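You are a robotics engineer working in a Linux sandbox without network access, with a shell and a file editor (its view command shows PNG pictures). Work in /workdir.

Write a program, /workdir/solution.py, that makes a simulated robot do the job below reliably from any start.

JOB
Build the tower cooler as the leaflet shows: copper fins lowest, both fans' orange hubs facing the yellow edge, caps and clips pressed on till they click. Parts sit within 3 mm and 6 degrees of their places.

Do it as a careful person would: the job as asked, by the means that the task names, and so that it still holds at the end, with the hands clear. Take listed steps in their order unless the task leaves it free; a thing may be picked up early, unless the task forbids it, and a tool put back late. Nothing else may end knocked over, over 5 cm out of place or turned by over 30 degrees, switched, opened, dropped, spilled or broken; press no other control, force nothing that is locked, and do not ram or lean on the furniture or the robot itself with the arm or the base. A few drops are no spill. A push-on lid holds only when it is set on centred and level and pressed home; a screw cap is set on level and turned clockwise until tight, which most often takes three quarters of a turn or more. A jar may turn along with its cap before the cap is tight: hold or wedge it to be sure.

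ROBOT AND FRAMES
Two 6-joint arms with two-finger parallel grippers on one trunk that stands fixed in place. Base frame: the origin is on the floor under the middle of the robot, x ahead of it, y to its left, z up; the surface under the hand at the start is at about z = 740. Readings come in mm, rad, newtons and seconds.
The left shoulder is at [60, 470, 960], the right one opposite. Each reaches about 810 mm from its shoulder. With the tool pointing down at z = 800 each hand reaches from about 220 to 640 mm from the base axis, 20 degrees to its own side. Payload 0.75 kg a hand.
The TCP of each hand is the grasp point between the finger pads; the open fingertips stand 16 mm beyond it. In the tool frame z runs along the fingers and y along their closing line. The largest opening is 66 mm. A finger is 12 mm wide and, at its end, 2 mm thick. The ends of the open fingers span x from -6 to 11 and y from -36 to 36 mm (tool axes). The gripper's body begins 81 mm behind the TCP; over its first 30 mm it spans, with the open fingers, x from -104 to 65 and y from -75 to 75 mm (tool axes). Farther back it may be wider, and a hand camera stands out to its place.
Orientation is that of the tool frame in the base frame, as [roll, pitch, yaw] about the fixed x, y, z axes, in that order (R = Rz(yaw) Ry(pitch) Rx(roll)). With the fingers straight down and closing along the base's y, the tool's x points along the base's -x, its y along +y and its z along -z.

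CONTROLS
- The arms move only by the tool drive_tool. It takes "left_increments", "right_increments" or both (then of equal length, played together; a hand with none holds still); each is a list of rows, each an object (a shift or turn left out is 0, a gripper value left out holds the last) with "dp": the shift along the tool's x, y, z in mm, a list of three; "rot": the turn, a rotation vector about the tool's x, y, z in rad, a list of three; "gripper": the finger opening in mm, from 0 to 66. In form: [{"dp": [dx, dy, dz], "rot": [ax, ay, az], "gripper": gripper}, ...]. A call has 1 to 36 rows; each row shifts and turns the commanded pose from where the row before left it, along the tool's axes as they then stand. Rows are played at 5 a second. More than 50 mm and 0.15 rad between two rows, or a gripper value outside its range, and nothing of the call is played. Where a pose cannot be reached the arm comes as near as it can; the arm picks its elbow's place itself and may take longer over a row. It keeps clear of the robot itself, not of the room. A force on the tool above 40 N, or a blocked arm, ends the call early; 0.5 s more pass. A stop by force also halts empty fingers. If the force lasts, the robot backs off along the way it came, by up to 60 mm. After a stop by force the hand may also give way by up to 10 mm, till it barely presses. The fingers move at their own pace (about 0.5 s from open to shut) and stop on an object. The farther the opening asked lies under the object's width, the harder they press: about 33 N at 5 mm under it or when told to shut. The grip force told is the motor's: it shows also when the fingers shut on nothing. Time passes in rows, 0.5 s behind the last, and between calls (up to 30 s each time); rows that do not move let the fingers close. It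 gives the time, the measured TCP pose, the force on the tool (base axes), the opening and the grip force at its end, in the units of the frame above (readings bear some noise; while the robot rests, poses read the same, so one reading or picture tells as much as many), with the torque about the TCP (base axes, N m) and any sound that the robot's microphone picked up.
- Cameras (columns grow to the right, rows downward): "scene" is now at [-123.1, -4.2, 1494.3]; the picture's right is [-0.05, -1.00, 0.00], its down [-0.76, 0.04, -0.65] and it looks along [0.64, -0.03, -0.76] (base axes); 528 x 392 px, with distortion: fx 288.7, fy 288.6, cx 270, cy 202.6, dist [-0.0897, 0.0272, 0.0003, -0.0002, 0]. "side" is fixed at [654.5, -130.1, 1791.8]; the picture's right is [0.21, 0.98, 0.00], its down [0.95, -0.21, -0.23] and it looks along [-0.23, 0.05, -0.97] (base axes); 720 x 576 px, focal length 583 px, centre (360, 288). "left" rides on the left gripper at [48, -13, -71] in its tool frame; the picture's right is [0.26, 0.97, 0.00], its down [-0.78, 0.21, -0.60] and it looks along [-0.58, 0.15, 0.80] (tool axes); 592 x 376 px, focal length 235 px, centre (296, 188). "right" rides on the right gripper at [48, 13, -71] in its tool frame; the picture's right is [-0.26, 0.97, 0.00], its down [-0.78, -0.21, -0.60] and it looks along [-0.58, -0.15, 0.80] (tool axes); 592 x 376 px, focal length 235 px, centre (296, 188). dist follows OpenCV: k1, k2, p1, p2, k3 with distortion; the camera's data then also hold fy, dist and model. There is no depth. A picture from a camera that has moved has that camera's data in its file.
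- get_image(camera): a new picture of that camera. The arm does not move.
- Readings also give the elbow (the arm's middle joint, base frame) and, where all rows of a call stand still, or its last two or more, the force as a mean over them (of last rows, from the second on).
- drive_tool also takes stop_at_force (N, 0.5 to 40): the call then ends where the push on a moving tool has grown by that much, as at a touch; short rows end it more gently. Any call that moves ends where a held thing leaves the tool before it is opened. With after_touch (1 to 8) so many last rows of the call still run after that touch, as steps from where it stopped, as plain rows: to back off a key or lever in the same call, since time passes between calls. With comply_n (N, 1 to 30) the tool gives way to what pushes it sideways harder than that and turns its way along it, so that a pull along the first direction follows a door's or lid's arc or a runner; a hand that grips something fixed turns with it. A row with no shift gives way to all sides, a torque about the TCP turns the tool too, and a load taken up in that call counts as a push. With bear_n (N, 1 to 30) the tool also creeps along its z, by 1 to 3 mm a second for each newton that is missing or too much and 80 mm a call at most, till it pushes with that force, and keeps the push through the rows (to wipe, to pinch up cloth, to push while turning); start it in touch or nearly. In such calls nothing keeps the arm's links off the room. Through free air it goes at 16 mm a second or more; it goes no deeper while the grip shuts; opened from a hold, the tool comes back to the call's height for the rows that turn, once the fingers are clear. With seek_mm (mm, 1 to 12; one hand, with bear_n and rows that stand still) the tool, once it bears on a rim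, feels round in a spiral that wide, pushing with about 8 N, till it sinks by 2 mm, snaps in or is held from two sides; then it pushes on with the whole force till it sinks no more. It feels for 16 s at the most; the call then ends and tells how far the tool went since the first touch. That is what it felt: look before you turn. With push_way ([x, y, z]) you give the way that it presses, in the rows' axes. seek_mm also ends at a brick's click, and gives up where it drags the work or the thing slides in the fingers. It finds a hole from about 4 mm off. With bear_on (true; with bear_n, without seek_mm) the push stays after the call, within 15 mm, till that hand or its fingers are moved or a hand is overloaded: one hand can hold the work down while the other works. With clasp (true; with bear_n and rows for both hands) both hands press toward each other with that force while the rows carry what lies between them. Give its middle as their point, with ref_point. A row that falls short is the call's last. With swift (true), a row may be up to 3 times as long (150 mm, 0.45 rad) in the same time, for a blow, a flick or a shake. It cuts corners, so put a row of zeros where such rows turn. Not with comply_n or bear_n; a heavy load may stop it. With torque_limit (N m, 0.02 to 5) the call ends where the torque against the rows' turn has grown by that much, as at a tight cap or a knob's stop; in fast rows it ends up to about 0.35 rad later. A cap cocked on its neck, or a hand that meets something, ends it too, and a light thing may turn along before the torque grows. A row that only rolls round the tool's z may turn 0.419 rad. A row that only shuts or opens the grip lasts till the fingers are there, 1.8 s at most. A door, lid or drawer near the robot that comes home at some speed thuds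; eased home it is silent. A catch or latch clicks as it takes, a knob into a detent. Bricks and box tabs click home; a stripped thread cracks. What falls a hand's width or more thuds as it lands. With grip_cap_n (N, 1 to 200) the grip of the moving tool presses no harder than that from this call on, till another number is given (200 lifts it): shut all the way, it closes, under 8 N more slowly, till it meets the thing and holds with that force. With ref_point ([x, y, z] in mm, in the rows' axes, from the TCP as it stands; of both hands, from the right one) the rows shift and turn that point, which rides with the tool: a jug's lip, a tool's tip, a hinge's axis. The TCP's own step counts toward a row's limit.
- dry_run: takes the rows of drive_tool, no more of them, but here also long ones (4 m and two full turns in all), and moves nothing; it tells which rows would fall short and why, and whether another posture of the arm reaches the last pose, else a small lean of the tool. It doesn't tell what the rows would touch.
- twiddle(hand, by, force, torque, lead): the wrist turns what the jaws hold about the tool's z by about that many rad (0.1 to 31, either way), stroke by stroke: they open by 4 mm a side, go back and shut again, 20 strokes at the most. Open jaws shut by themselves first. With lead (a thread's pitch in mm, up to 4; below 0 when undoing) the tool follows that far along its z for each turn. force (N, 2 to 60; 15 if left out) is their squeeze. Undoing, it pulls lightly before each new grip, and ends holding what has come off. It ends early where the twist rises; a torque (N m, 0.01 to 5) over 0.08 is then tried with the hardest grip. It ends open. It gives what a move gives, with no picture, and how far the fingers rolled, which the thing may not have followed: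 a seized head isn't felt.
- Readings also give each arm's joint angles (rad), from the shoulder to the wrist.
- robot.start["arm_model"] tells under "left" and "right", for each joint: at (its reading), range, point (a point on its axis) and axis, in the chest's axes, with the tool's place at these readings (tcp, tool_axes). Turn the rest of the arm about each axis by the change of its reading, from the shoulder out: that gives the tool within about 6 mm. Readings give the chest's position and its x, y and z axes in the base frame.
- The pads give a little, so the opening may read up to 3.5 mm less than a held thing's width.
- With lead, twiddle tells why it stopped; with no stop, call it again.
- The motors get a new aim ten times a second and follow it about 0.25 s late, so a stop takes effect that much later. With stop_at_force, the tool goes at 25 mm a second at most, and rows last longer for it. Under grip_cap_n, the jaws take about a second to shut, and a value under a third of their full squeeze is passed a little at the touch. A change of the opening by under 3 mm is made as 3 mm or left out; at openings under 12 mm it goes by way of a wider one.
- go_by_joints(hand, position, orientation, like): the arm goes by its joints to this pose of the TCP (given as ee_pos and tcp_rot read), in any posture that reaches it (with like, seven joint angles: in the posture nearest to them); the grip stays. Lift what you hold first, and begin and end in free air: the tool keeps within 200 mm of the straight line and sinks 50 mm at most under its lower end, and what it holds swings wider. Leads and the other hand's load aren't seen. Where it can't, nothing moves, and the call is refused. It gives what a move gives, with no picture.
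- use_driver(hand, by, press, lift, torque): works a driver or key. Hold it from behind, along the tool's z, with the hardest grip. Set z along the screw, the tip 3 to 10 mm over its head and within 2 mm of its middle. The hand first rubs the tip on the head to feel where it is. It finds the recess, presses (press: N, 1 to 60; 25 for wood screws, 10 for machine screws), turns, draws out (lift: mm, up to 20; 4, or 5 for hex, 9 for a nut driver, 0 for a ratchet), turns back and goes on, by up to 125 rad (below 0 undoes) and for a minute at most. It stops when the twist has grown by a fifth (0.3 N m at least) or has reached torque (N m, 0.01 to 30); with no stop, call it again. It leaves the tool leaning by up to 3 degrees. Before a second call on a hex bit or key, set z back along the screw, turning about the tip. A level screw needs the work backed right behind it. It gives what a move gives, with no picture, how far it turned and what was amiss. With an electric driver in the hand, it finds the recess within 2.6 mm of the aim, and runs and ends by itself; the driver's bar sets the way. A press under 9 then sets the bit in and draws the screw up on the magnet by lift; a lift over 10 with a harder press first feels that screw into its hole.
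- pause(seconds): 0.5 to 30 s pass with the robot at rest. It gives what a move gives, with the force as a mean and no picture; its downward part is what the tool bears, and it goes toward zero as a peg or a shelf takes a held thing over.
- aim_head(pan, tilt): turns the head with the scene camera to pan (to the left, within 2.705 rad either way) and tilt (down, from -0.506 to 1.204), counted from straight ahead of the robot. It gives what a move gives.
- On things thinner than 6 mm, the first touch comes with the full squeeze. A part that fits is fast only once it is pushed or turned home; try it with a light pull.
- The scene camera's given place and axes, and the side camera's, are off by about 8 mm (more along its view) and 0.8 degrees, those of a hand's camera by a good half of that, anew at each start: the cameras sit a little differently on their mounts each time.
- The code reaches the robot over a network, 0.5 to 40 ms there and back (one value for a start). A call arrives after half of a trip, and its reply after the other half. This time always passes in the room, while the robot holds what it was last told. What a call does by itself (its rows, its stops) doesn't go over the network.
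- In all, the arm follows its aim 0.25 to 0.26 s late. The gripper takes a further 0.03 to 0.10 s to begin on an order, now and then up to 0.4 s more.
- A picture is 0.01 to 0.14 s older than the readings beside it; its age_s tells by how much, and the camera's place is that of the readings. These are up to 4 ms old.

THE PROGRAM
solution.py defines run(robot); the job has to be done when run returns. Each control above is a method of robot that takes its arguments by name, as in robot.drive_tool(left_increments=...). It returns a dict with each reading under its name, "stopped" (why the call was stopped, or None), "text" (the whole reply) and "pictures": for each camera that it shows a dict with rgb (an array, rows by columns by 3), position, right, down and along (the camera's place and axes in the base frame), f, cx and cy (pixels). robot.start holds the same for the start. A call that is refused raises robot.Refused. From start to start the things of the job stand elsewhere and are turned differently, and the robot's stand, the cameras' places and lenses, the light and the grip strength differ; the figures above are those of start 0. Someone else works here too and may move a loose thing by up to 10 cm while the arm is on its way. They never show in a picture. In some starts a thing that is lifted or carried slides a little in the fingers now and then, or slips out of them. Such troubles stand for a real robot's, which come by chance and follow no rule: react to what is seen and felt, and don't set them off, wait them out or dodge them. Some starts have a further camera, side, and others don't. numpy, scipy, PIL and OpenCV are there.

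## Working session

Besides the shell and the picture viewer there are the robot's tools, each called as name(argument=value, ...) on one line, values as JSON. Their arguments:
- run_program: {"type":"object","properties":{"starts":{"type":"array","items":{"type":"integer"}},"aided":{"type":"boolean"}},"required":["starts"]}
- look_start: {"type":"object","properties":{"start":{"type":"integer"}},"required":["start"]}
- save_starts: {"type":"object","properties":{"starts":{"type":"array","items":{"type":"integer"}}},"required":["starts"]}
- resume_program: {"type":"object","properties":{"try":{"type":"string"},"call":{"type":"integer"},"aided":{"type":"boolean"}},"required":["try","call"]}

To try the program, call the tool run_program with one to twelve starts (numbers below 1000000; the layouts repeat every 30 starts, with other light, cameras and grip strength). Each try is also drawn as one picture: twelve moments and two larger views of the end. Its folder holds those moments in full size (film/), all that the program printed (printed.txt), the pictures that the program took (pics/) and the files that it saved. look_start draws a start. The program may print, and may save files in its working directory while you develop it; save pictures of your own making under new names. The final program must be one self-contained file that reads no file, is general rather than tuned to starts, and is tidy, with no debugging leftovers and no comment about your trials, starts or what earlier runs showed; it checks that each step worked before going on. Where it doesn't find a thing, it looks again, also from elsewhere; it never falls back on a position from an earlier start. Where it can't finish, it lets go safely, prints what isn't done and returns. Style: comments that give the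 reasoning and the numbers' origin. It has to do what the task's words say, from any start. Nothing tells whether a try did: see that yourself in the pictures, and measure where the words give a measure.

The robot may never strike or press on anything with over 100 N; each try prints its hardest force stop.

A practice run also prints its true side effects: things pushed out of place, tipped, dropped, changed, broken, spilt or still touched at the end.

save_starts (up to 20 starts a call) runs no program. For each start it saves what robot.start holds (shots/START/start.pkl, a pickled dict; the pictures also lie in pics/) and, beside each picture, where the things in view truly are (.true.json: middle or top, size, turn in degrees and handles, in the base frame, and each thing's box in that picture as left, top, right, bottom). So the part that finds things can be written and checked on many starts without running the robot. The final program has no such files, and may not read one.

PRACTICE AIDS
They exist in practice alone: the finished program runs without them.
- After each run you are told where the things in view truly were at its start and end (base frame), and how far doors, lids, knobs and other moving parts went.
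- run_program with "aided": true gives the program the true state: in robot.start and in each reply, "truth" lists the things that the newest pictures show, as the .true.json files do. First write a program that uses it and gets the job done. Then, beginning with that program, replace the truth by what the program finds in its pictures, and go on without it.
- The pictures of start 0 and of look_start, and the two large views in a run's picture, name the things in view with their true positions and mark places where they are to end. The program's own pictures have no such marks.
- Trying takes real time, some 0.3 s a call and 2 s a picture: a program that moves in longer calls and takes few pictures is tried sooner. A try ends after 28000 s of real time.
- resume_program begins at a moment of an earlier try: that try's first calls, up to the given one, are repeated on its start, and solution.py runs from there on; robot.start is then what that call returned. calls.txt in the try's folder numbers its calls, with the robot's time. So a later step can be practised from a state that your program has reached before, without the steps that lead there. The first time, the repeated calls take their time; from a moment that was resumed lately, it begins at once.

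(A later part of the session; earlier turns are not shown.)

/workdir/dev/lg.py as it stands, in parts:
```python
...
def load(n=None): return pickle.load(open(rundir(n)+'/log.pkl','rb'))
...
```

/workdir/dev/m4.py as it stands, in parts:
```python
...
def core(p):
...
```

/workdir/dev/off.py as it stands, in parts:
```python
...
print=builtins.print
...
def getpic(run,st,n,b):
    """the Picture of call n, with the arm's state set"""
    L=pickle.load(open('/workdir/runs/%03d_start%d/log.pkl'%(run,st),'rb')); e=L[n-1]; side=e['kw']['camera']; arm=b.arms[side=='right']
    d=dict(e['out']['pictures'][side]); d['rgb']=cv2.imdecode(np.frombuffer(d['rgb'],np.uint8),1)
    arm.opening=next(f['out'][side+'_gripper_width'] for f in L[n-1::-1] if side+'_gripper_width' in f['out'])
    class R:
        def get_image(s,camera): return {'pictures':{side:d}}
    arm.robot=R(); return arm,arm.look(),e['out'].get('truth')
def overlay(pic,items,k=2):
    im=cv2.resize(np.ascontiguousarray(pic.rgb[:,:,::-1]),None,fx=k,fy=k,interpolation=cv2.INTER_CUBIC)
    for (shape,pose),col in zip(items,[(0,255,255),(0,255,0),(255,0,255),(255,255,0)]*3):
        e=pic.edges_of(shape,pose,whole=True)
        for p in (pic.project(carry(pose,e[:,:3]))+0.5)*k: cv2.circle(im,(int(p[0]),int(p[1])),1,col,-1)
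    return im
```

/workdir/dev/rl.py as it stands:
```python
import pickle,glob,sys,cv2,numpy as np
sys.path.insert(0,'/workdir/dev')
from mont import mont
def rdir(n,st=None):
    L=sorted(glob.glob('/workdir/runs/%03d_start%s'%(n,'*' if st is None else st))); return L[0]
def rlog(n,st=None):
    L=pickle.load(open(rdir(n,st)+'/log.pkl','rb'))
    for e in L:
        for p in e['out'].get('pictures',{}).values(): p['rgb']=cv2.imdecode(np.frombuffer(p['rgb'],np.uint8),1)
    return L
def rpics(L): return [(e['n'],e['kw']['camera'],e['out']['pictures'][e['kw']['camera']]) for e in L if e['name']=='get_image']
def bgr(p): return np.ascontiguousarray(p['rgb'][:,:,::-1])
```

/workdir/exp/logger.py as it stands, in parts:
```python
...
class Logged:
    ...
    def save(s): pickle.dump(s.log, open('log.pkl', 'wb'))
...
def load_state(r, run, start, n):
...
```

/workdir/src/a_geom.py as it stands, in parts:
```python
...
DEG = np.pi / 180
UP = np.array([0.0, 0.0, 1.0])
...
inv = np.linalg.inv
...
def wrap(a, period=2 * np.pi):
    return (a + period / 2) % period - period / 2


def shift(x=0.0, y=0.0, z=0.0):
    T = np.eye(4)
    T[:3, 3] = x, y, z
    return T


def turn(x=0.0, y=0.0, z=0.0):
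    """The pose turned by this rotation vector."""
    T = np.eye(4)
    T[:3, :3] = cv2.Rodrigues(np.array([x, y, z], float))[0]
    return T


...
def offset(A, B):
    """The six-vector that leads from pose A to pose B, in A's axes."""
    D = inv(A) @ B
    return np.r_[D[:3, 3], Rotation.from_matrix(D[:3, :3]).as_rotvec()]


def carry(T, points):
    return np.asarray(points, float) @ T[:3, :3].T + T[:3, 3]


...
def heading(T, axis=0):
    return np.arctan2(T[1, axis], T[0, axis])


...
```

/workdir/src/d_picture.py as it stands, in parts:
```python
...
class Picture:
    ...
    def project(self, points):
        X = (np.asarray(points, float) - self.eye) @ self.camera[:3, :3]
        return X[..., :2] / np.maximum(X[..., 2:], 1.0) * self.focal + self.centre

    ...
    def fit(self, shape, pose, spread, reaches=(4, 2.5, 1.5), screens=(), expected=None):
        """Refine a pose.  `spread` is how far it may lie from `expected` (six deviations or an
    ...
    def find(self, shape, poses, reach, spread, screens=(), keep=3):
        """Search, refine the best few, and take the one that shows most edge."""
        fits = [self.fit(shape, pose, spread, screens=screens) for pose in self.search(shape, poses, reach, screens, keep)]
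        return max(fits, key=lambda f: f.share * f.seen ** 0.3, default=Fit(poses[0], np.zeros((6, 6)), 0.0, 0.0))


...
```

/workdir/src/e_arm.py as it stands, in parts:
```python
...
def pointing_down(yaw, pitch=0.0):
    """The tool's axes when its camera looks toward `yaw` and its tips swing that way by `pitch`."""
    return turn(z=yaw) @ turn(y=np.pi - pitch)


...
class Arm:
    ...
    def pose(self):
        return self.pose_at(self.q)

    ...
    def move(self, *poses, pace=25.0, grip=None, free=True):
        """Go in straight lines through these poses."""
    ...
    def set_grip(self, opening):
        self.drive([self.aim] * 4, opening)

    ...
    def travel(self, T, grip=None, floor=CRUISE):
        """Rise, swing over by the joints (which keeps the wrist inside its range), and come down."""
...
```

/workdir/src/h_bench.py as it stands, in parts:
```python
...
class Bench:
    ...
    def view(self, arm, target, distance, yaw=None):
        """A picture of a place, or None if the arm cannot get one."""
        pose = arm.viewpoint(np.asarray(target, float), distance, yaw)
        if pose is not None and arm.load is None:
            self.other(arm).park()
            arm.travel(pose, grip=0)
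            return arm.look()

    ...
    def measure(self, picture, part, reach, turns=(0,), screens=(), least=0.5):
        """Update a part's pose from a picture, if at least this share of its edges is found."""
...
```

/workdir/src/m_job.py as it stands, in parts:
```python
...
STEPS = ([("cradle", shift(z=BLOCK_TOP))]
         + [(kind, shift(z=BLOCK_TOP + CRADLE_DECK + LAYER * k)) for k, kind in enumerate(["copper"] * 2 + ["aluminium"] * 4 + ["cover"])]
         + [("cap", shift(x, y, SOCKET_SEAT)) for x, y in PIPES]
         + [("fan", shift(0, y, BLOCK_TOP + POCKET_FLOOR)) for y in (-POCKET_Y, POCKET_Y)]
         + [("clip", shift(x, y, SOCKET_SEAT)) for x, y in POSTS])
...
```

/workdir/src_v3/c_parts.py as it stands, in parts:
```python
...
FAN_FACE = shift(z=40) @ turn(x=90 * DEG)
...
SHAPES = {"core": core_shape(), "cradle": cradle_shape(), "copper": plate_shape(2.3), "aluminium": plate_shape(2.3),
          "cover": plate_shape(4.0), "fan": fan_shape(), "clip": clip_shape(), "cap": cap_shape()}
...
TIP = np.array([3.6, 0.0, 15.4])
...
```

```bash
cd /workdir && cat src/d_picture.py | sed -n 1,150p; cat exp/logger.py | head -90
```

```text
# ======================================================================================
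# Pictures: a shape's pose is found by laying its edges on the picture's edges.
# ======================================================================================
class Fit:
    """A pose, how well the picture pins it down (information matrix, in its own axes), the
    share of its visible edges that were found, and how much edge was visible."""

    def __init__(self, pose, info, share, seen):
        self.pose, self.info, self.share, self.seen = pose, info, share, seen


class Picture:
    """A hand camera's picture.  Poses go in and out in the frame in which `camera` is given."""

    def __init__(self, data, camera):
        self.rgb = np.asarray(data["rgb"])
        self.focal = float(data["f"])
        self.centre = np.array([data["cx"], data["cy"]], float) - 0.5
        self.size = np.array(self.rgb.shape[1::-1])
        self.camera = camera
        self.blind = np.zeros(self.rgb.shape[:2], np.uint8)
        self.arm = self.q = None    # who took it, and at which joint readings

    def image(self):
        return cv2.GaussianBlur(self.rgb.astype(np.float32), (0, 0), 0.6)

    def slopes(self):
        return [cv2.Sobel(self.image, -1, *d) / 8 for d in ((1, 0), (0, 1))]

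    def faint(self):
        """The least slope that counts as an edge.  Most of a picture is plain, so the median measures the grain."""
        return max(4.0, 3.5 * float(np.median(norm(self.slopes[0][::3, ::3], axis=2))))

    @property
    def eye(self):
        return self.camera[:3, 3]

    def project(self, points):
        X = (np.asarray(points, float) - self.eye) @ self.camera[:3, :3]
        return X[..., :2] / np.maximum(X[..., 2:], 1.0) * self.focal + self.centre

    def on_plane(self, pixels, z):
        """Where the rays through these pixels meet the level z."""
        p = (np.asarray(pixels, float) - self.centre) / self.focal
        rays = np.concatenate([p, np.ones_like(p[..., :1])], -1) @ self.camera[:3, :3].T
        return self.eye + rays * (z - self.eye[2]) / np.minimum(rays[..., 2:], -1e-3)

    def at(self, layer, pixels):
        p = np.clip(np.rint(pixels), 0, self.size - 1).astype(int)
        return layer[p[..., 1], p[..., 0]]

    def shows(self, pixels):
        return ((pixels > 2) & (pixels < self.size - 3)).all(-1) & (self.at(self.blind, pixels) == 0)

    def outline(self, shape, pose, grow=0):
        """A mask of where a shape appears."""
        mask = np.zeros_like(self.blind)
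        for _, _, corners in shape.solids:
            X = carry(pose, corners)
            X = X[(X - self.eye) @ self.camera[:3, 2] > 2]
            if len(X) > 2:
                hull = cv2.convexHull(np.rint(np.clip(self.project(X), -2e4, 2e4)).astype(np.int32))
                cv2.fillConvexPoly(mask, hull, 1)
        return cv2.dilate(mask, np.ones((2 * grow + 1,) * 2, np.uint8))

    def edges_of(self, shape, pose, screens=(), whole=False):
        """The shape's edge points that face the camera and aren't behind a screen (shape, pose);
        unless whole, only those in the clear part of the picture."""
        e = shape.seen_from(carry(inv(pose), self.eye))
        if not whole:
            e = e[self.shows(self.project(carry(pose, e[:, :3])))]
        for other, other_pose in screens:
            back = inv(other_pose)
            e = e[~other.hides(carry(back, self.eye), carry(back @ pose, e[:, :3]), 0.6)]
        return e

    def linearise(self, e, pose):
        """Pixels, normals, and the pixels' motion along the normals per motion of the pose."""
        T = inv(self.camera) @ pose
        X = carry(T, e[:, :3])
        X[:, 2] = np.maximum(X[:, 2], 1.0)
        pixels = self.project(carry(pose, e[:, :3]))
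        along = unit(self.project(carry(pose, e[:, :3] + 0.1 * e[:, 3:6])) - pixels)
        normals = np.c_[along[:, 1], -along[:, 0]]
        g = self.focal / X[:, 2:] * np.c_[normals, -(normals * X[:, :2]).sum(1) / X[:, 2]] @ T[:3, :3]
        return pixels, normals, np.c_[g, np.cross(e[:, :3], g)]

    def edges_near(self, pixels, normals, reach):
        """Offsets and merits of the three strongest colour steps along each normal."""
        s = np.arange(-reach - 1, reach + 1.01, 0.5)
        line = pixels[:, None] + normals[:, None] * s[:, None]
        beside = np.c_[-normals[:, 1], normals[:, 0]][:, None]
        profile = sum(cv2.remap(self.image, (line + a * beside).astype(np.float32), None, cv2.INTER_LINEAR,
                                borderMode=cv2.BORDER_REPLICATE) for a in (-1.2, 0, 1.2)) / 3
        slope = norm(profile[:, 2:] - profile[:, :-2], axis=2)
        a, b, c = slope[:, :-2], slope[:, 1:-1], slope[:, 2:]
        peaks = np.where((b > a) & (b >= c), b, 0)
        places = s[2:-2] + np.clip(0.25 * (a - c) / np.minimum(a - 2 * b + c, -1e-6), -0.25, 0.25)
        best = np.argsort(-peaks, 1)[:, :3]
        peaks = np.take_along_axis(peaks, best, 1)
        merit = peaks ** 3 / (peaks ** 3 + self.faint ** 3) * np.sqrt(peaks / (peaks[:, :1] + 1e-6))
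        return np.take_along_axis(places, best, 1), merit

    def fit(self, shape, pose, spread, reaches=(4, 2.5, 1.5), screens=(), expected=None):
        """Refine a pose.  `spread` is how far it may lie from `expected` (six deviations or an
        information matrix).  Each edge point is drawn to the steps near it, ever more choosily."""
        prior = np.diag(np.asarray(spread, float) ** -2) if np.ndim(spread) == 1 else spread
        expected = pose if expected is None else expected
        for reach in reaches:
            e = self.edges_of(shape, pose, screens)
            if len(e) < 8:
                return Fit(pose, np.zeros((6, 6)), 0.0, 0.0)
            pixels, normals, J = self.linearise(e, pose)
            places, merit = self.edges_near(pixels, normals, reach)
            x, x0 = np.zeros(6), offset(expected, pose)
            for width in np.geomspace(0.6 * reach, 0.3 * reach, 6):
                pull = merit * np.exp(-0.5 * ((places - (J @ x)[:, None]) / width) ** 2)
                total = pull.sum(1)
                # Neighbouring points err alike, so each counts as if it were off by twice the width.
                weight = e[:, 13] * total / (total + 0.2) / (2 * width) ** 2
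                info = J.T @ (J * weight[:, None])
                x = np.linalg.solve(info + prior, J.T @ (weight * (pull * places).sum(1) / (total + 1e-9)) - prior @ x0)
            pose = pose @ step(x)
        found = (merit * np.exp(-0.5 * ((places - (J @ x)[:, None]) / 0.8) ** 2)).max(1)
        return Fit(pose, info, float(found @ e[:, 13] / e[:, 13].sum()), float(e[:, 13].sum()))

    def maps(self):
        """For eight directions: how clearly an edge with that normal passes near each pixel."""
        (gx, gy), maps = self.slopes, []
        xx, xy, yy = (gx * gx).sum(2), (gx * gy).sum(2), (gy * gy).sum(2)
        for a in np.arange(8) * np.pi / 8:
            energy = np.cos(a) ** 2 * xx + np.sin(2 * a) * xy + np.sin(a) ** 2 * yy
            clear = energy / (energy + (1.3 * self.faint) ** 2) * (energy / (xx + yy + 1e-3)) ** 3
            clear = cv2.dilate(clear.astype(np.float32), np.ones((2, 2), np.uint8), anchor=(0, 0))
            maps.append(cv2.GaussianBlur(clear, (0, 0), 0.9))
        return np.array(maps)

    def search(self, shape, poses, reach, screens=(), keep=3):
        """Slide each of the poses level, up to `reach` either way; the best few, best first."""
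        found = []
        for pose in poses:
            e = self.edges_of(shape, pose, screens, whole=True)
            if len(e) < 8:
                continue
            e = e[::len(e) // 140 + 1]
            _, normals, _ = self.linearise(e, pose)

# ---------------- dev logger
import pickle, time, traceback
np.set_printoptions(precision=2, suppress=True, linewidth=200)
import builtins
_dbg = open('debug.txt', 'w'); _R = []
def print(*a):
    builtins.print('%4d' % (_R[0].n if _R else 0), *a, file=_dbg, flush=True)
    if not str(a[0]).startswith(('  ', 'route')): builtins.print(_R[0].n if _R else 0, str(' '.join(map(str, a)))[-400:] if 'Traceback' in str(a[0]) else ' '.join(map(str, a))[:90])
class Logged:
    def __init__(s, r): s.r = r; s.start = r.start; s.Refused = r.Refused; s.log = []; s.truth = r.start.get('truth'); s.n = 0; _R.append(s)
    def __getattr__(s, name):
        f = getattr(s.r, name)
        def call(**kw):
            out = f(**kw); s.n += 1
            e = dict(name=name, kw=kw, out={k: v for k, v in out.items() if k != 'pictures'}, n=s.n)
            if out.get('truth'): s.truth = out['truth']
            for l in out['text'].split('\n'):
                if l.startswith('heard'): print('   ' + l)
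            e['out']['pictures'] = {c: {**p, 'rgb': cv2.imencode('.png', np.asarray(p['rgb']))[1].tobytes()} for c, p in (out.get('pictures') or {}).items() if name == 'get_image'}
            s.log.append(e); return out
        return call
    def save(s): pickle.dump(s.log, open('log.pkl', 'wb'))
NAME={'cooler core':'core','fan cradle':'cradle','copper fin pack':'copper','aluminium fin pack':'aluminium','top cover':'cover','cooler fan':'fan','pipe cap':'cap','fan clip':'clip'}
def save_state(b, n):
    pickle.dump(dict(arms=[{k: getattr(a, k) for k in ('side','shoulder','errors','q','aim','grip','opening','told_mount','mount')} for a in b.arms], sited=b.sited,
                     parts=[(p.kind, p.pose) for p in b.standing()], extra=[(p.rest, p.flat) for p in b.standing()], lost=[(p.kind, p.pose) for p in b.lost], mat=b.mat, built=b.built), open('state_%d.pkl' % n, 'wb'))
def load_state(r, run, start, n):
    import glob
    d = pickle.load(open(glob.glob('/workdir/runs/%03d_start%d/state_%d.pkl' % (run, start, n))[0], 'rb'))
    real = Arm.__init__
    def fake(s, robot, side):
        s.grip = 0; s.__dict__.update(next(a for a in d['arms'] if a['side'] == side)); s.robot = robot; s.load = s.taken = s.grasp = s.held = s.hold = s.picture = None; s.clicked = False
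    Arm.__init__ = fake; b = Builder(r); Arm.__init__ = real
    parts = [Stay(k, T) for k, T in d['parts']]; b.core = next(p for p in parts if p.kind == 'core'); b.loose = [p for p in parts if p.kind != 'core']; b.mat = d['mat']
    for p, (h, f) in zip(parts, d.get('extra', ())): p.rest, p.flat = (h if np.ndim(h) else level(p.pose, h) if f else p.pose), f
    b.sited = d.get('sited', True); b.lost = [Stay(k, T) for k, T in d.get('lost', ())]
    for k, T in d['built']: b.add_to_tower(k, T)
    if r is not None: r.n = n
    return b
def tru(r, kind): return [(t['centre'], t['yaw'], t['tilt'], t['foot_top_z']) for t in r.truth if NAME.get(t['name']) == kind]
def job(r, b, upto=16, survey=True):
    t = time.process_time()
    try:
        if survey: b.survey(); print('  survey', len(b.loose), [p.kind for p in b.lost])
        for k, (kind, seat) in list(enumerate(STEPS))[len(b.built):upto]:
            print('  STEP', k, kind); save_state(b, r.n); b.do_step(k, kind, seat)
    except Failure as e: print('FAIL', e)
    except Exception: print(traceback.format_exc())
    save_state(b, r.n)
    try:
        b.withdraw(); b.unload(); a = b.nearest_arm(b.core.pose[:3, 3])
        for yaw in (0.9, -0.9): b.view(a, b.core.pose[:3, 3] + 70 * UP, 230, yaw)
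        b.stand_back(); r.get_image(camera='scene')
    except Exception: print(traceback.format_exc())
    print('built %d cpu %.0f' % (len(b.built), time.process_time() - t)); r.save()
```

```bash
cd /workdir && cat > /tmp/t1.py <<'E'
import sys; sys.path.insert(0,'/workdir/dev')
from off import *
b=load_state(None,27,25,437)
ims=[]
for n in (487,617):
    arm,pic,tr=getpic(27,25,n,b)
    b.measure(pic,b.core,8,(0,))
    seat=STEPS[13][1]; home=b.core.pose@seat
    print(inv(b.core.pose)@pic.camera)
    f=pic.fit(SHAPES['fan'],home,(2,1.5,2.5,.03,.03,.02),screens=[(b.tower,b.core.pose)])
    g=pic.fit(SHAPES['fan'],home,(0.7,0.7,0.4,.005,.005,.015),screens=[(b.tower,b.core.pose)])
    print(f.share,f.seen,offset(home,f.pose),g.share,g.seen,offset(home,g.pose))
    im=overlay(pic,[(SHAPES['fan'],home),(SHAPES['fan'],f.pose)],3)
    c=(pic.project(home[:3,3]+[0,0,50])*3).astype(int); ims.append(im[max(0,c[1]-250):max(0,c[1]-250)+500,c[0]-300:c[0]+300])
cv2.imwrite('/workdir/v/a.png',np.hstack(ims))
E
python /tmp/t1.py 2>&1 | tail -20
```

```text
   measure core 0.63 532 [-0.22  0.12  0.35 -0.17 -0.01  0.02] [0.   0.07 0.58]
[[  0.13   0.68   0.72 -68.41]
 [  0.99  -0.06  -0.11  47.52]
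 [ -0.03   0.73  -0.68 258.8 ]
 [  0.     0.     0.     1.  ]]
0.8805506630313791 85.0 [-1.88  1.03  3.89  0.01  0.01 -0.02] 0.7446916814177564 87.0 [-1.17  0.28  0.25  0.   -0.   -0.03]
   measure core 0.65 531 [-0.12 -0.08 -0.01  0.02  0.01  0.02] [0.   0.07 0.58]
[[  0.13   0.68   0.73 -67.62]
 [  0.99  -0.06  -0.12  48.91]
 [ -0.04   0.73  -0.68 258.56]
 [  0.     0.     0.     1.  ]]
0.8010409176990139 81.0 [-2.02  1.46  4.77  0.    0.   -0.01] 0.6810133357789072 84.0 [-0.29  0.39 -0.04 -0.   -0.    0.  ]
```

View /workdir/v/a.png

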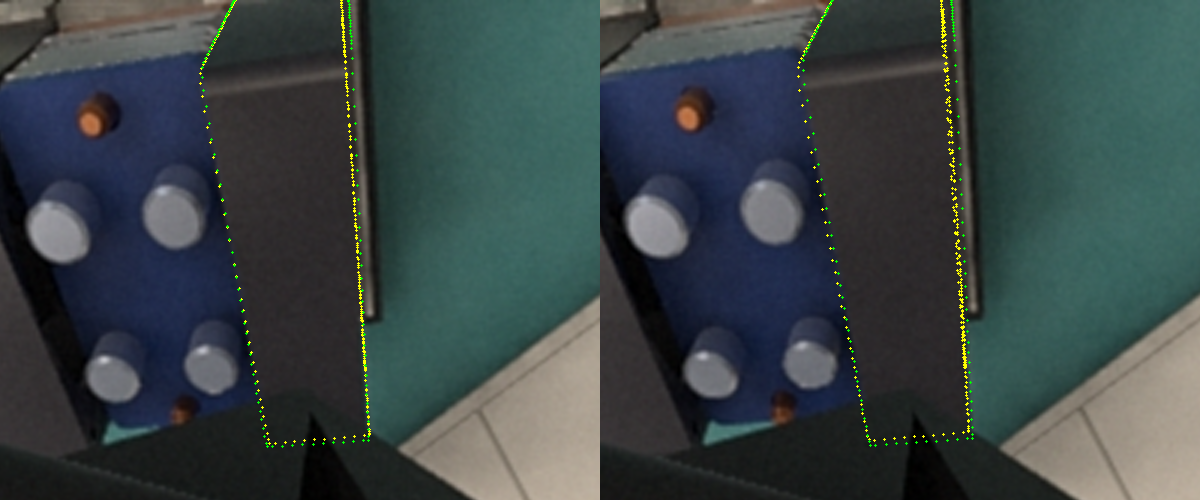

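```bash
cd /workdir && cat dev/drops.py | head -40; python dev/drops.py 22 23 24 25 26 27 2>&1 | cut -c1-220 | head -40
```

```text
"""drops.py RUN...: every loss of a load"""
import sys,re,os; sys.path.insert(0,'/workdir/dev')
from rl import *
for n in map(int,sys.argv[1:]):
  for d in sorted(glob.glob('/workdir/runs/%03d_start*'%n)):
    if not os.path.exists(d+'/log.pkl'): continue
    L=pickle.load(open(d+'/log.pkl','rb')); kind={}; 
    for l in open(d+'/debug.txt'):
        m=re.match(r' *(\d+) +pick (\w+)',l)
        if m: kind[int(m[1])]=m[2]
    for i,e in enumerate(L):
        o=e['out']
        if o.get('stopped') and 'left the tool' in o['stopped']:
            k=max([c for c in kind if c<=e["n"]] or [0]); kind[0]="core"; h='left' if 'left_increments' in e['kw'] else 'right'
            if kind[k]=='core': continue
            p=np.array(o[h+'_ee_pos']); rows=len(e['kw'][h+'_increments'])
            T=[t for f in L[i:i+6] for t in f['out'].get('truth') or [] if kind[k].replace('cap','pipe cap') in t['name'] and ('fan'!=kind[k] or t['name']=='cooler fan')][-4:]
            t=min(T,key=lambda t:np.linalg.norm(np.array(t['centre'][:2])-p[:2])) if T else None
            print(n,d.split('start')[-1],'call',e['n'],kind[k],'+%d'%(e['n']-k),re.search(r'row \d+',o['stopped'])[0],'of',rows,p.round(),'->',t and (t['centre'],t['tilt']))
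23 18 call 820 clip +1 row 7 of 7 [ 490. -406.  783.] -> ([466.0, -381.0, 750.0], 90)
25 1 call 261 aluminium +5 row 9 of 9 [ 490. -134.  887.] -> ([484.0, -135.0, 805.0], 0)
25 1 call 316 aluminium +3 row 19 of 19 [309.  19. 783.] -> ([297.0, 16.0, 744.0], 0)
25 1 call 544 fan +1 row 7 of 7 [ 340. -443.  852.] -> ([339.0, -442.0, 780.0], 0)
25 2 call 316 cradle +6 row 14 of 24 [ 428. -322.  978.] -> ([423.0, -369.0, 774.0], 149)
25 6 call 69 cap +3 row 16 of 17 [ 327. -106.  792.] -> ([329.0, -111.0, 746.0], 0)
25 6 call 286 aluminium +3 row 11 of 20 [429. 155. 898.] -> ([465.0, 204.0, 758.0], 8)
26 17 call 52 cradle +3 row 7 of 28 [458. -97. 907.] -> ([449.0, -87.0, 751.0], 0)
27 20 call 199 cradle +3 row 7 of 27 [ 516. -176.  908.] -> ([530.0, -194.0, 751.0], 0)
27 21 call 275 aluminium +3 row 7 of 25 [425. 195. 896.] -> ([432.0, 218.0, 759.0], 0)
27 21 call 554 fan +3 row 4 of 35 [ 683. -309.  935.] -> ([693.0, -303.0, 780.0], 0)
27 21 call 576 fan +3 row 12 of 35 [ 634. -300.  975.] -> ([548.0, -252.0, 752.0], 90)
27 25 call 498 fan +3 row 4 of 11 [584. 166. 969.] -> ([585.0, 160.0, 823.0], 9)
27 25 call 663 fan +3 row 6 of 9 [570. 230. 977.] -> ([575.0, 168.0, 829.0], 7)
```

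```bash
cd /workdir && awk '$1>=535 && $1<=620' runs/027_start21/debug.txt | cut -c1-170 | head -50; cat runs/027_start21/printed.txt | head
```

```text
 537    hop 0.2 [ -0.09 -35.46] [1.7, 2.5, -0.1]
 538    load fan 0.91 228 [-0.14  1.13  0.14  0.78  0.09 -0.26]
 542    measure core 0.67 407 [ 1.02 -0.31 -0.64 -0.01 -0.34 -0.08] [0.   1.   0.25]
 542    over_seat fan 0.76 276 0 [-0.61 -0.53 -0.53  0.33  0.24 -0.  ]
 542   STEP 13 fan
 544    measure fan 0.98 186 [-0.51 -0.7  -1.78 -0.07 -0.04  0.08] [1.   0.68]
 546    measure fan 0.98 115 [ 0.07 -0.13  0.52  0.08 -0.02 -0.05] [0.91 0.64]
 551    pick fan right pitch 22 skew 0 miss [-2.49 -0.12 -1.08] width 24.2 25 32.6
 553    load fan 0.96 210 [ 0.56 -0.14  0.5  -0.12 -0.36 -0.13]
 554 Once more, as the right arm stopped in row 4 (right hand): the held thing left the tool.
 561    examine fan [ 690.49 -312.52  737.19] 0 3 0.93
 565    examine fan [ 690.49 -312.3   737.28] 0 5 1.39
 567    measure fan 0.95 359 [ 0.04 -0.51 -2.33 -0.06  0.08 -0.02] [1.   0.67]
 569    measure fan 0.98 114 [-0.02  0.07  0.16  0.01 -0.09  0.12] [0.91 0.64]
 573    pick fan right pitch 22 skew 0 miss [1.89 0.42 2.2 ] width 23.9 25 33.4
 575    load fan 0.9 216 [ 1.23 -1.08  0.81 -0.56 -0.11 -0.12]
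 576    heard: thud
 576 Once more, as the right arm stopped in row 12 (right hand): the held thing left the tool.
 589    examine fan [ 391.22 -256.42  748.07] 24 1 0.14
 596    examine fan [415.9  206.62 739.16] 2 1 0.21
 603    examine fan [ 522.75 -233.21  735.65] 16 1 0.12
 615    examine fan [ 427.54 -341.6   739.21] 3 1 0.12
43 Once more, as the cap is not where it was.
275 Once more, as the left arm stopped in row 7 (left hand): the held thing left the tool.
554 Once more, as the right arm stopped in row 4 (right hand): the held thing left the tool.
576 Once more, as the right arm stopped in row 12 (right hand): the held thing left the tool.
752 FAIL a fan cannot be found
759 built 13 cpu 102
```

```bash
cd /workdir; ls runs/027_start21/pics | sed -n '1,3p'; python - <<'E'
import pickle,numpy as np,cv2
L=pickle.load(open('/workdir/runs/027_start21/log.pkl','rb'))
ims=[]
for e in L:
    if e['n']>576 and e['name']=='get_image' and e['kw']['camera']!='scene':
        for t in e['out'].get('truth') or []:
            if t['name']=='cooler fan' and t['tilt']>45:
                p=e['out']['pictures'][e['kw']['camera']]; X=np.array(t['centre'])-p['position']; z=X@p['along']; u=p['cx']+p['f']*(X@p['right'])/z; v=p['cy']+p['f']*(X@p['down'])/z
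                if 60<u<530 and 50<v<150: ims.append((z,e['n'],u,v,cv2.imdecode(np.frombuffer(p['rgb'],np.uint8),1),t))
ims.sort(key=lambda x:x[0]); print(ims[0][5]); out=[]
for z,n,u,v,im,t in ims[:4]:
    print(n,z); u,v=int(u),int(v); out.append(cv2.resize(im[v-50:v+50,u-60:u+60,::-1],None,fx=3,fy=3,interpolation=cv2.INTER_CUBIC))
cv2.imwrite('/workdir/v/a.png',np.hstack(out))
E
```

```text
000_left.json
000_left.png
000_right.json
{'name': 'cooler fan', 'centre': [548.0, -252.0, 752.0], 'size': [80.0, 25.0, 80.0], 'yaw': -90.0, 'tilt': 90, 'foot_top_z': [740.0, 765.0]}
603 243.73595999999995
695 269.1435800000001
665 270.28003
613 272.2462100000001
```

View /workdir/v/a.png

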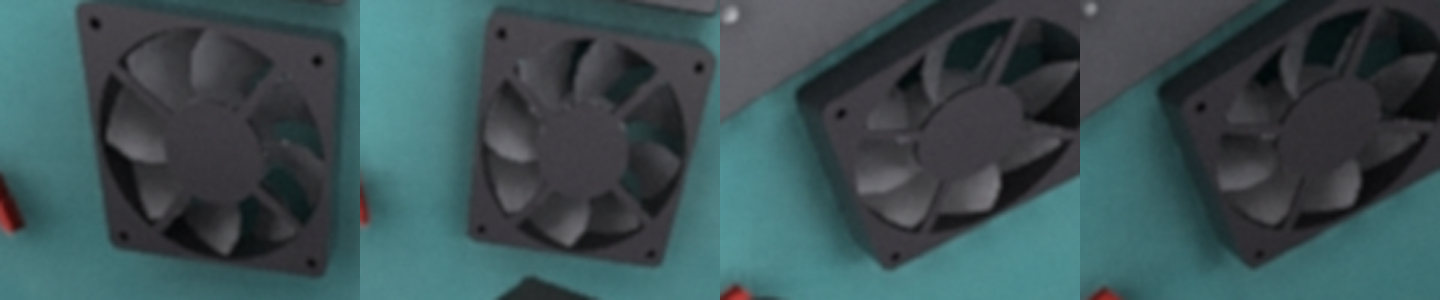

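```bash
cd /workdir && ls runs/027_start21/state_* | tail -3; cat > exp/e60.py <<'E'
def run(robot):
    r = Logged(robot); b = load_state(r, 27, 21, 752); a = b.arms[1]
    def fan():
        return [t for t in r.truth if t['name']=='cooler fan' and t['centre'][2]<800]
    pose = shift(548,-252,752.5) @ turn(y=0) @ inv(FAN_FACE)
    def refit(pose):
        pic = b.view(a, carry(pose, FAN_FACE[:3,3]), 230)
        c = carry(pose, FAN_FACE[:3,3])
        fits = [pic.find(SHAPES['fan'], [shift(*c) @ turn(z=k*DEG) @ inv(FAN_FACE) for k in range(0,90,6)], 30, np.diag(np.array([10,1.5,10,.004,.1,.004])**-2.), [])]
        f = fits[0]; print('fit', round(f.share,2), carry(f.pose, FAN_FACE[:3,3]), heading(f.pose)/DEG, fan()); return f.pose
    try:
        pose = refit(pose); C = pose @ FAN_FACE; c = C[:3,3]; yaw = heading(pose)
        for ang in (0, 20, 90):
            p = c + 29*np.array([np.cos(yaw+ang*DEG), np.sin(yaw+ang*DEG), 0]) + 12.5*UP
            T = shift(*p) @ pointing_down(wrap(yaw+ang*DEG+np.pi/2, np.pi)) @ shift(*-TIP)
            a.travel(shift(z=20)@T, grip=0, floor=780); a.move(shift(z=5)@T); a.move(shift(z=-10)@T, pace=4, free=False)
            print('probe', ang, (a.pose-T)[:3,3]); a.move(shift(z=20)@T)
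        pose = refit(pose); C = pose @ FAN_FACE; c = C[:3,3]; yaw = wrap(heading(pose)+np.pi/4, np.pi/2)
        d = np.array([np.cos(yaw), np.sin(yaw), 0])
        T = shift(*c - d*(56.5-20) - 4*UP) @ pointing_down(yaw) @ shift(*-TIP)
        a.travel(shift(z=40)@T, grip=64); a.move(shift(z=10)@T); a.move(T, pace=8, free=False); print('at', (a.pose-T)[:3,3])
        a.set_grip(0); print('corner', a.opening, a.reply['right_grasp_force']); a.move(shift(z=20)@T, pace=5); r.get_image(camera='right'); print('lifted', a.opening, fan())
        a.move(T, pace=5, free=False); a.set_grip(64); a.move(shift(z=60)@T)
    except Exception: print(traceback.format_exc())
    r.save()
E
./mk.sh exp/e60.py; grep -n "def wrap" -A4 src/a_geom.py; sed -n 150,200p src/d_picture.py
```

```text
runs/027_start21/state_505.pkl
runs/027_start21/state_542.pkl
runs/027_start21/state_752.pkl
27:def wrap(a, period=2 * np.pi):
28-    return (a + period / 2) % period - period / 2
29-
30-
31-def shift(x=0.0, y=0.0, z=0.0):
            _, normals, _ = self.linearise(e, pose)
            way = np.rint(np.arctan2(normals[:, 1], normals[:, 0]) * 8 / np.pi).astype(int) % 8
            pitch = 1.6 * norm(pose[:3, 3] - self.eye) / self.focal
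            ticks = np.arange(-int(reach / pitch), int(reach / pitch) + 1) * pitch
            slides = np.stack(np.meshgrid(ticks, ticks, [0.0]), -1).reshape(-1, 3)
            pixels = self.project(carry(pose, e[:, :3]) + slides[:, None])
            p = np.clip(np.rint(pixels - 0.5), 0, self.size - 1).astype(int)
            # A point out of sight neither proves nor disproves the pose.
            scores = np.where(self.shows(pixels), self.maps[way, p[..., 1], p[..., 0]], 0.25) @ e[:, 13] / e[:, 13].sum()
            for _ in range(2):
                i = scores.argmax()
                found.append((scores[i], shift(*slides[i]) @ pose))
                scores[norm(slides - slides[i], axis=1) < 2.5 * pitch] = -1
        found.sort(key=lambda item: -item[0])
        return [pose for _, pose in found[:keep]]

    def find(self, shape, poses, reach, spread, screens=(), keep=3):
        """Search, refine the best few, and take the one that shows most edge."""
        fits = [self.fit(shape, pose, spread, screens=screens) for pose in self.search(shape, poses, reach, screens, keep)]
        return max(fits, key=lambda f: f.share * f.seen ** 0.3, default=Fit(poses[0], np.zeros((6, 6)), 0.0, 0.0))


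def camera_mount(shots, nominal):
    """The camera's true pose in the tool frame, from where the dark fingers appear in these (picture's
    data, opening).  The mount is off by about 4.5 mm and 0.45 degrees, which is much for a grasp."""
    views, pose = [(Picture(data, nominal), finger_shape(opening)) for data, opening in shots], np.eye(4)

    def outline(picture, fingers):
        eye, e, rim = carry(inv(pose), picture.eye), picture.edges_of(fingers, pose), Shape()
        sides = [((eye - e[:, :3]) * e[:, k:k + 3]).sum(1) > 0 for k in (6, 9)]
        rim.edges = e[sides[0] != sides[1]]
        return rim

    for reach, pitch in ((16, 1.6), (3, 0.6)):
        ticks = np.arange(-reach, reach + 0.01, pitch)
        slides, contrast = lattice(ticks, ticks, ticks), 0
        for picture, fingers in views:
            e, bright = outline(picture, fingers).edges, cv2.GaussianBlur(np.log(picture.image.sum(2) + 30), (0, 0), 1.5)
            _, normals, J = picture.linearise(e, pose)
            outward = 2 * pitch * normals * np.sign((J[:, :3] * (e[:, 6:9] + e[:, 9:12])).sum(1))[:, None]
            pixels = picture.project(carry(pose, e[:, :3]) + slides[:, None])
            contrast += np.clip(picture.at(bright, pixels + outward) - picture.at(bright, pixels - outward), -0.5, 0.7).mean(1)
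        pose = shift(*slides[contrast.argmax()]) @ pose
    known, expected = prior_in(np.eye(3), (5, 5, 5, 0.006, 0.006, 0.006)), np.eye(4)
    for picture, fingers in views:      # each picture adds to what the others have told
        fit = picture.fit(outline(picture, fingers), pose, known, expected=expected)
        known, expected, pose = known + fit.info, fit.pose, fit.pose
        print("   mount", round(fit.share, 2), offset(np.eye(4), pose) * (1, 1, 1, 57, 57, 57))
    return inv(pose) @ nominal
```

resume_program(try="runs/027_start21", call=752, aided=true)

```text
start 21: the program ran to its end; ended at 1151 s after 22 calls; force stops 0; side effects: none; picture: runs/028_start21/film.png
truly, at the start (base frame, mm): cooler core middle [512.0, 26.0, 796.0], turned -74.0 degrees; fan cradle middle [462.0, -128.0, 751.0], turned 4.0 degrees; copper fin pack middle [508.0, 200.0, 759.0], turned -103.0 degrees; copper fin pack middle [605.0, 289.0, 759.0], turned -103.0 degrees; aluminium fin pack middle [459.0, 322.0, 759.0], turned -103.0 degrees; aluminium fin pack middle [581.0, 184.0, 759.0], turned -103.0 degrees; aluminium fin pack middle [435.0, 217.0, 759.0], turned -103.0 degrees; aluminium fin pack middle [532.0, 306.0, 759.0], turned -103.0 degrees; top cover middle [595.0, -173.0, 744.0], turned -8.0 degrees; cooler fan middle [603.0, -257.0, 780.0], turned 41.0 degrees; cooler fan middle [701.0, -300.0, 780.0], turned -156.0 degrees; pipe cap middle [409.0, -49.0, 746.0], turned -126.0 degrees; pipe cap middle [313.0, -107.0, 746.0], turned -12.0 degrees; pipe cap middle [631.0, -120.0, 746.0], turned 91.0 degrees; pipe cap middle [534.0, -276.0, 746.0], turned -143.0 degrees; fan clip middle [597.0, -387.0, 746.0], turned -165.0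 degrees
truly, at the end (base frame, mm): cooler core middle [339.0, -3.0, 796.0], turned -7.0 degrees; fan cradle middle [339.0, -3.0, 779.0], turned -7.0 degrees; copper fin pack middle [339.0, -3.0, 788.0], turned -7.0 degrees; copper fin pack middle [339.0, -3.0, 797.0], turned -7.0 degrees; aluminium fin pack middle [339.0, -3.0, 814.0], turned -8.0 degrees; aluminium fin pack middle [339.0, -3.0, 830.0], turned -7.0 degrees; aluminium fin pack middle [339.0, -3.0, 805.0], turned -7.0 degrees; aluminium fin pack middle [339.0, -3.0, 822.0], turned -7.0 degrees; top cover middle [338.0, -3.0, 839.0], turned -7.0 degrees; cooler fan middle [334.0, -39.0, 817.0], turned -7.0 degrees; cooler fan middle [572.0, -230.0, 752.0], turned -92.0 degrees; pipe cap middle [320.0, -13.0, 850.0], turned -167.0 degrees; pipe cap middle [323.0, 11.0, 850.0], turned 12.0 degrees; pipe cap middle [357.0, 7.0, 850.0], turned 119.0 degrees; pipe cap middle [354.0, -17.0, 850.0], turned -103.0 degrees; fan clip middle [597.0, -387.0, 746.0], turned -165.0 degrees
755 fit 0.75 [ 545.83 -259.09  750.57] -1.129940400690269 [{'name': 'cooler fan', 'centre': [5
758 probe 0 [ 2.79 -1.59  1.72]
762 probe 20 [0.81 2.14 1.6 ]
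766 probe 90 [2.35 0.79 1.62]
769 fit 0.7 [ 550.98 -255.92  750.58] -1.3838961673904504 [{'name': 'cooler fan', 'centre': [5
772 at [-0.8  -0.75  1.16]
773 corner 47.8 32.9
774 ution.py", line 684, in follow
    self.drive(aims + [aims[-1]] * (len(aims) > 2), grip, delay)
    ~~~~~~~~~~^^^^^^^^^^^^^^^^^^^^^^^^^^^^^^^^^^^^^^^^^^^^^^^^^^
  File "solution.py", line 667, in drive
    raise Trouble("the %s arm %s" % (self.side, (self.reply["stopped"] or "fell short").split(";")[0]))
<run_path>.Trouble: the right arm stopped in row 4 (right hand): the held thing left the tool
```

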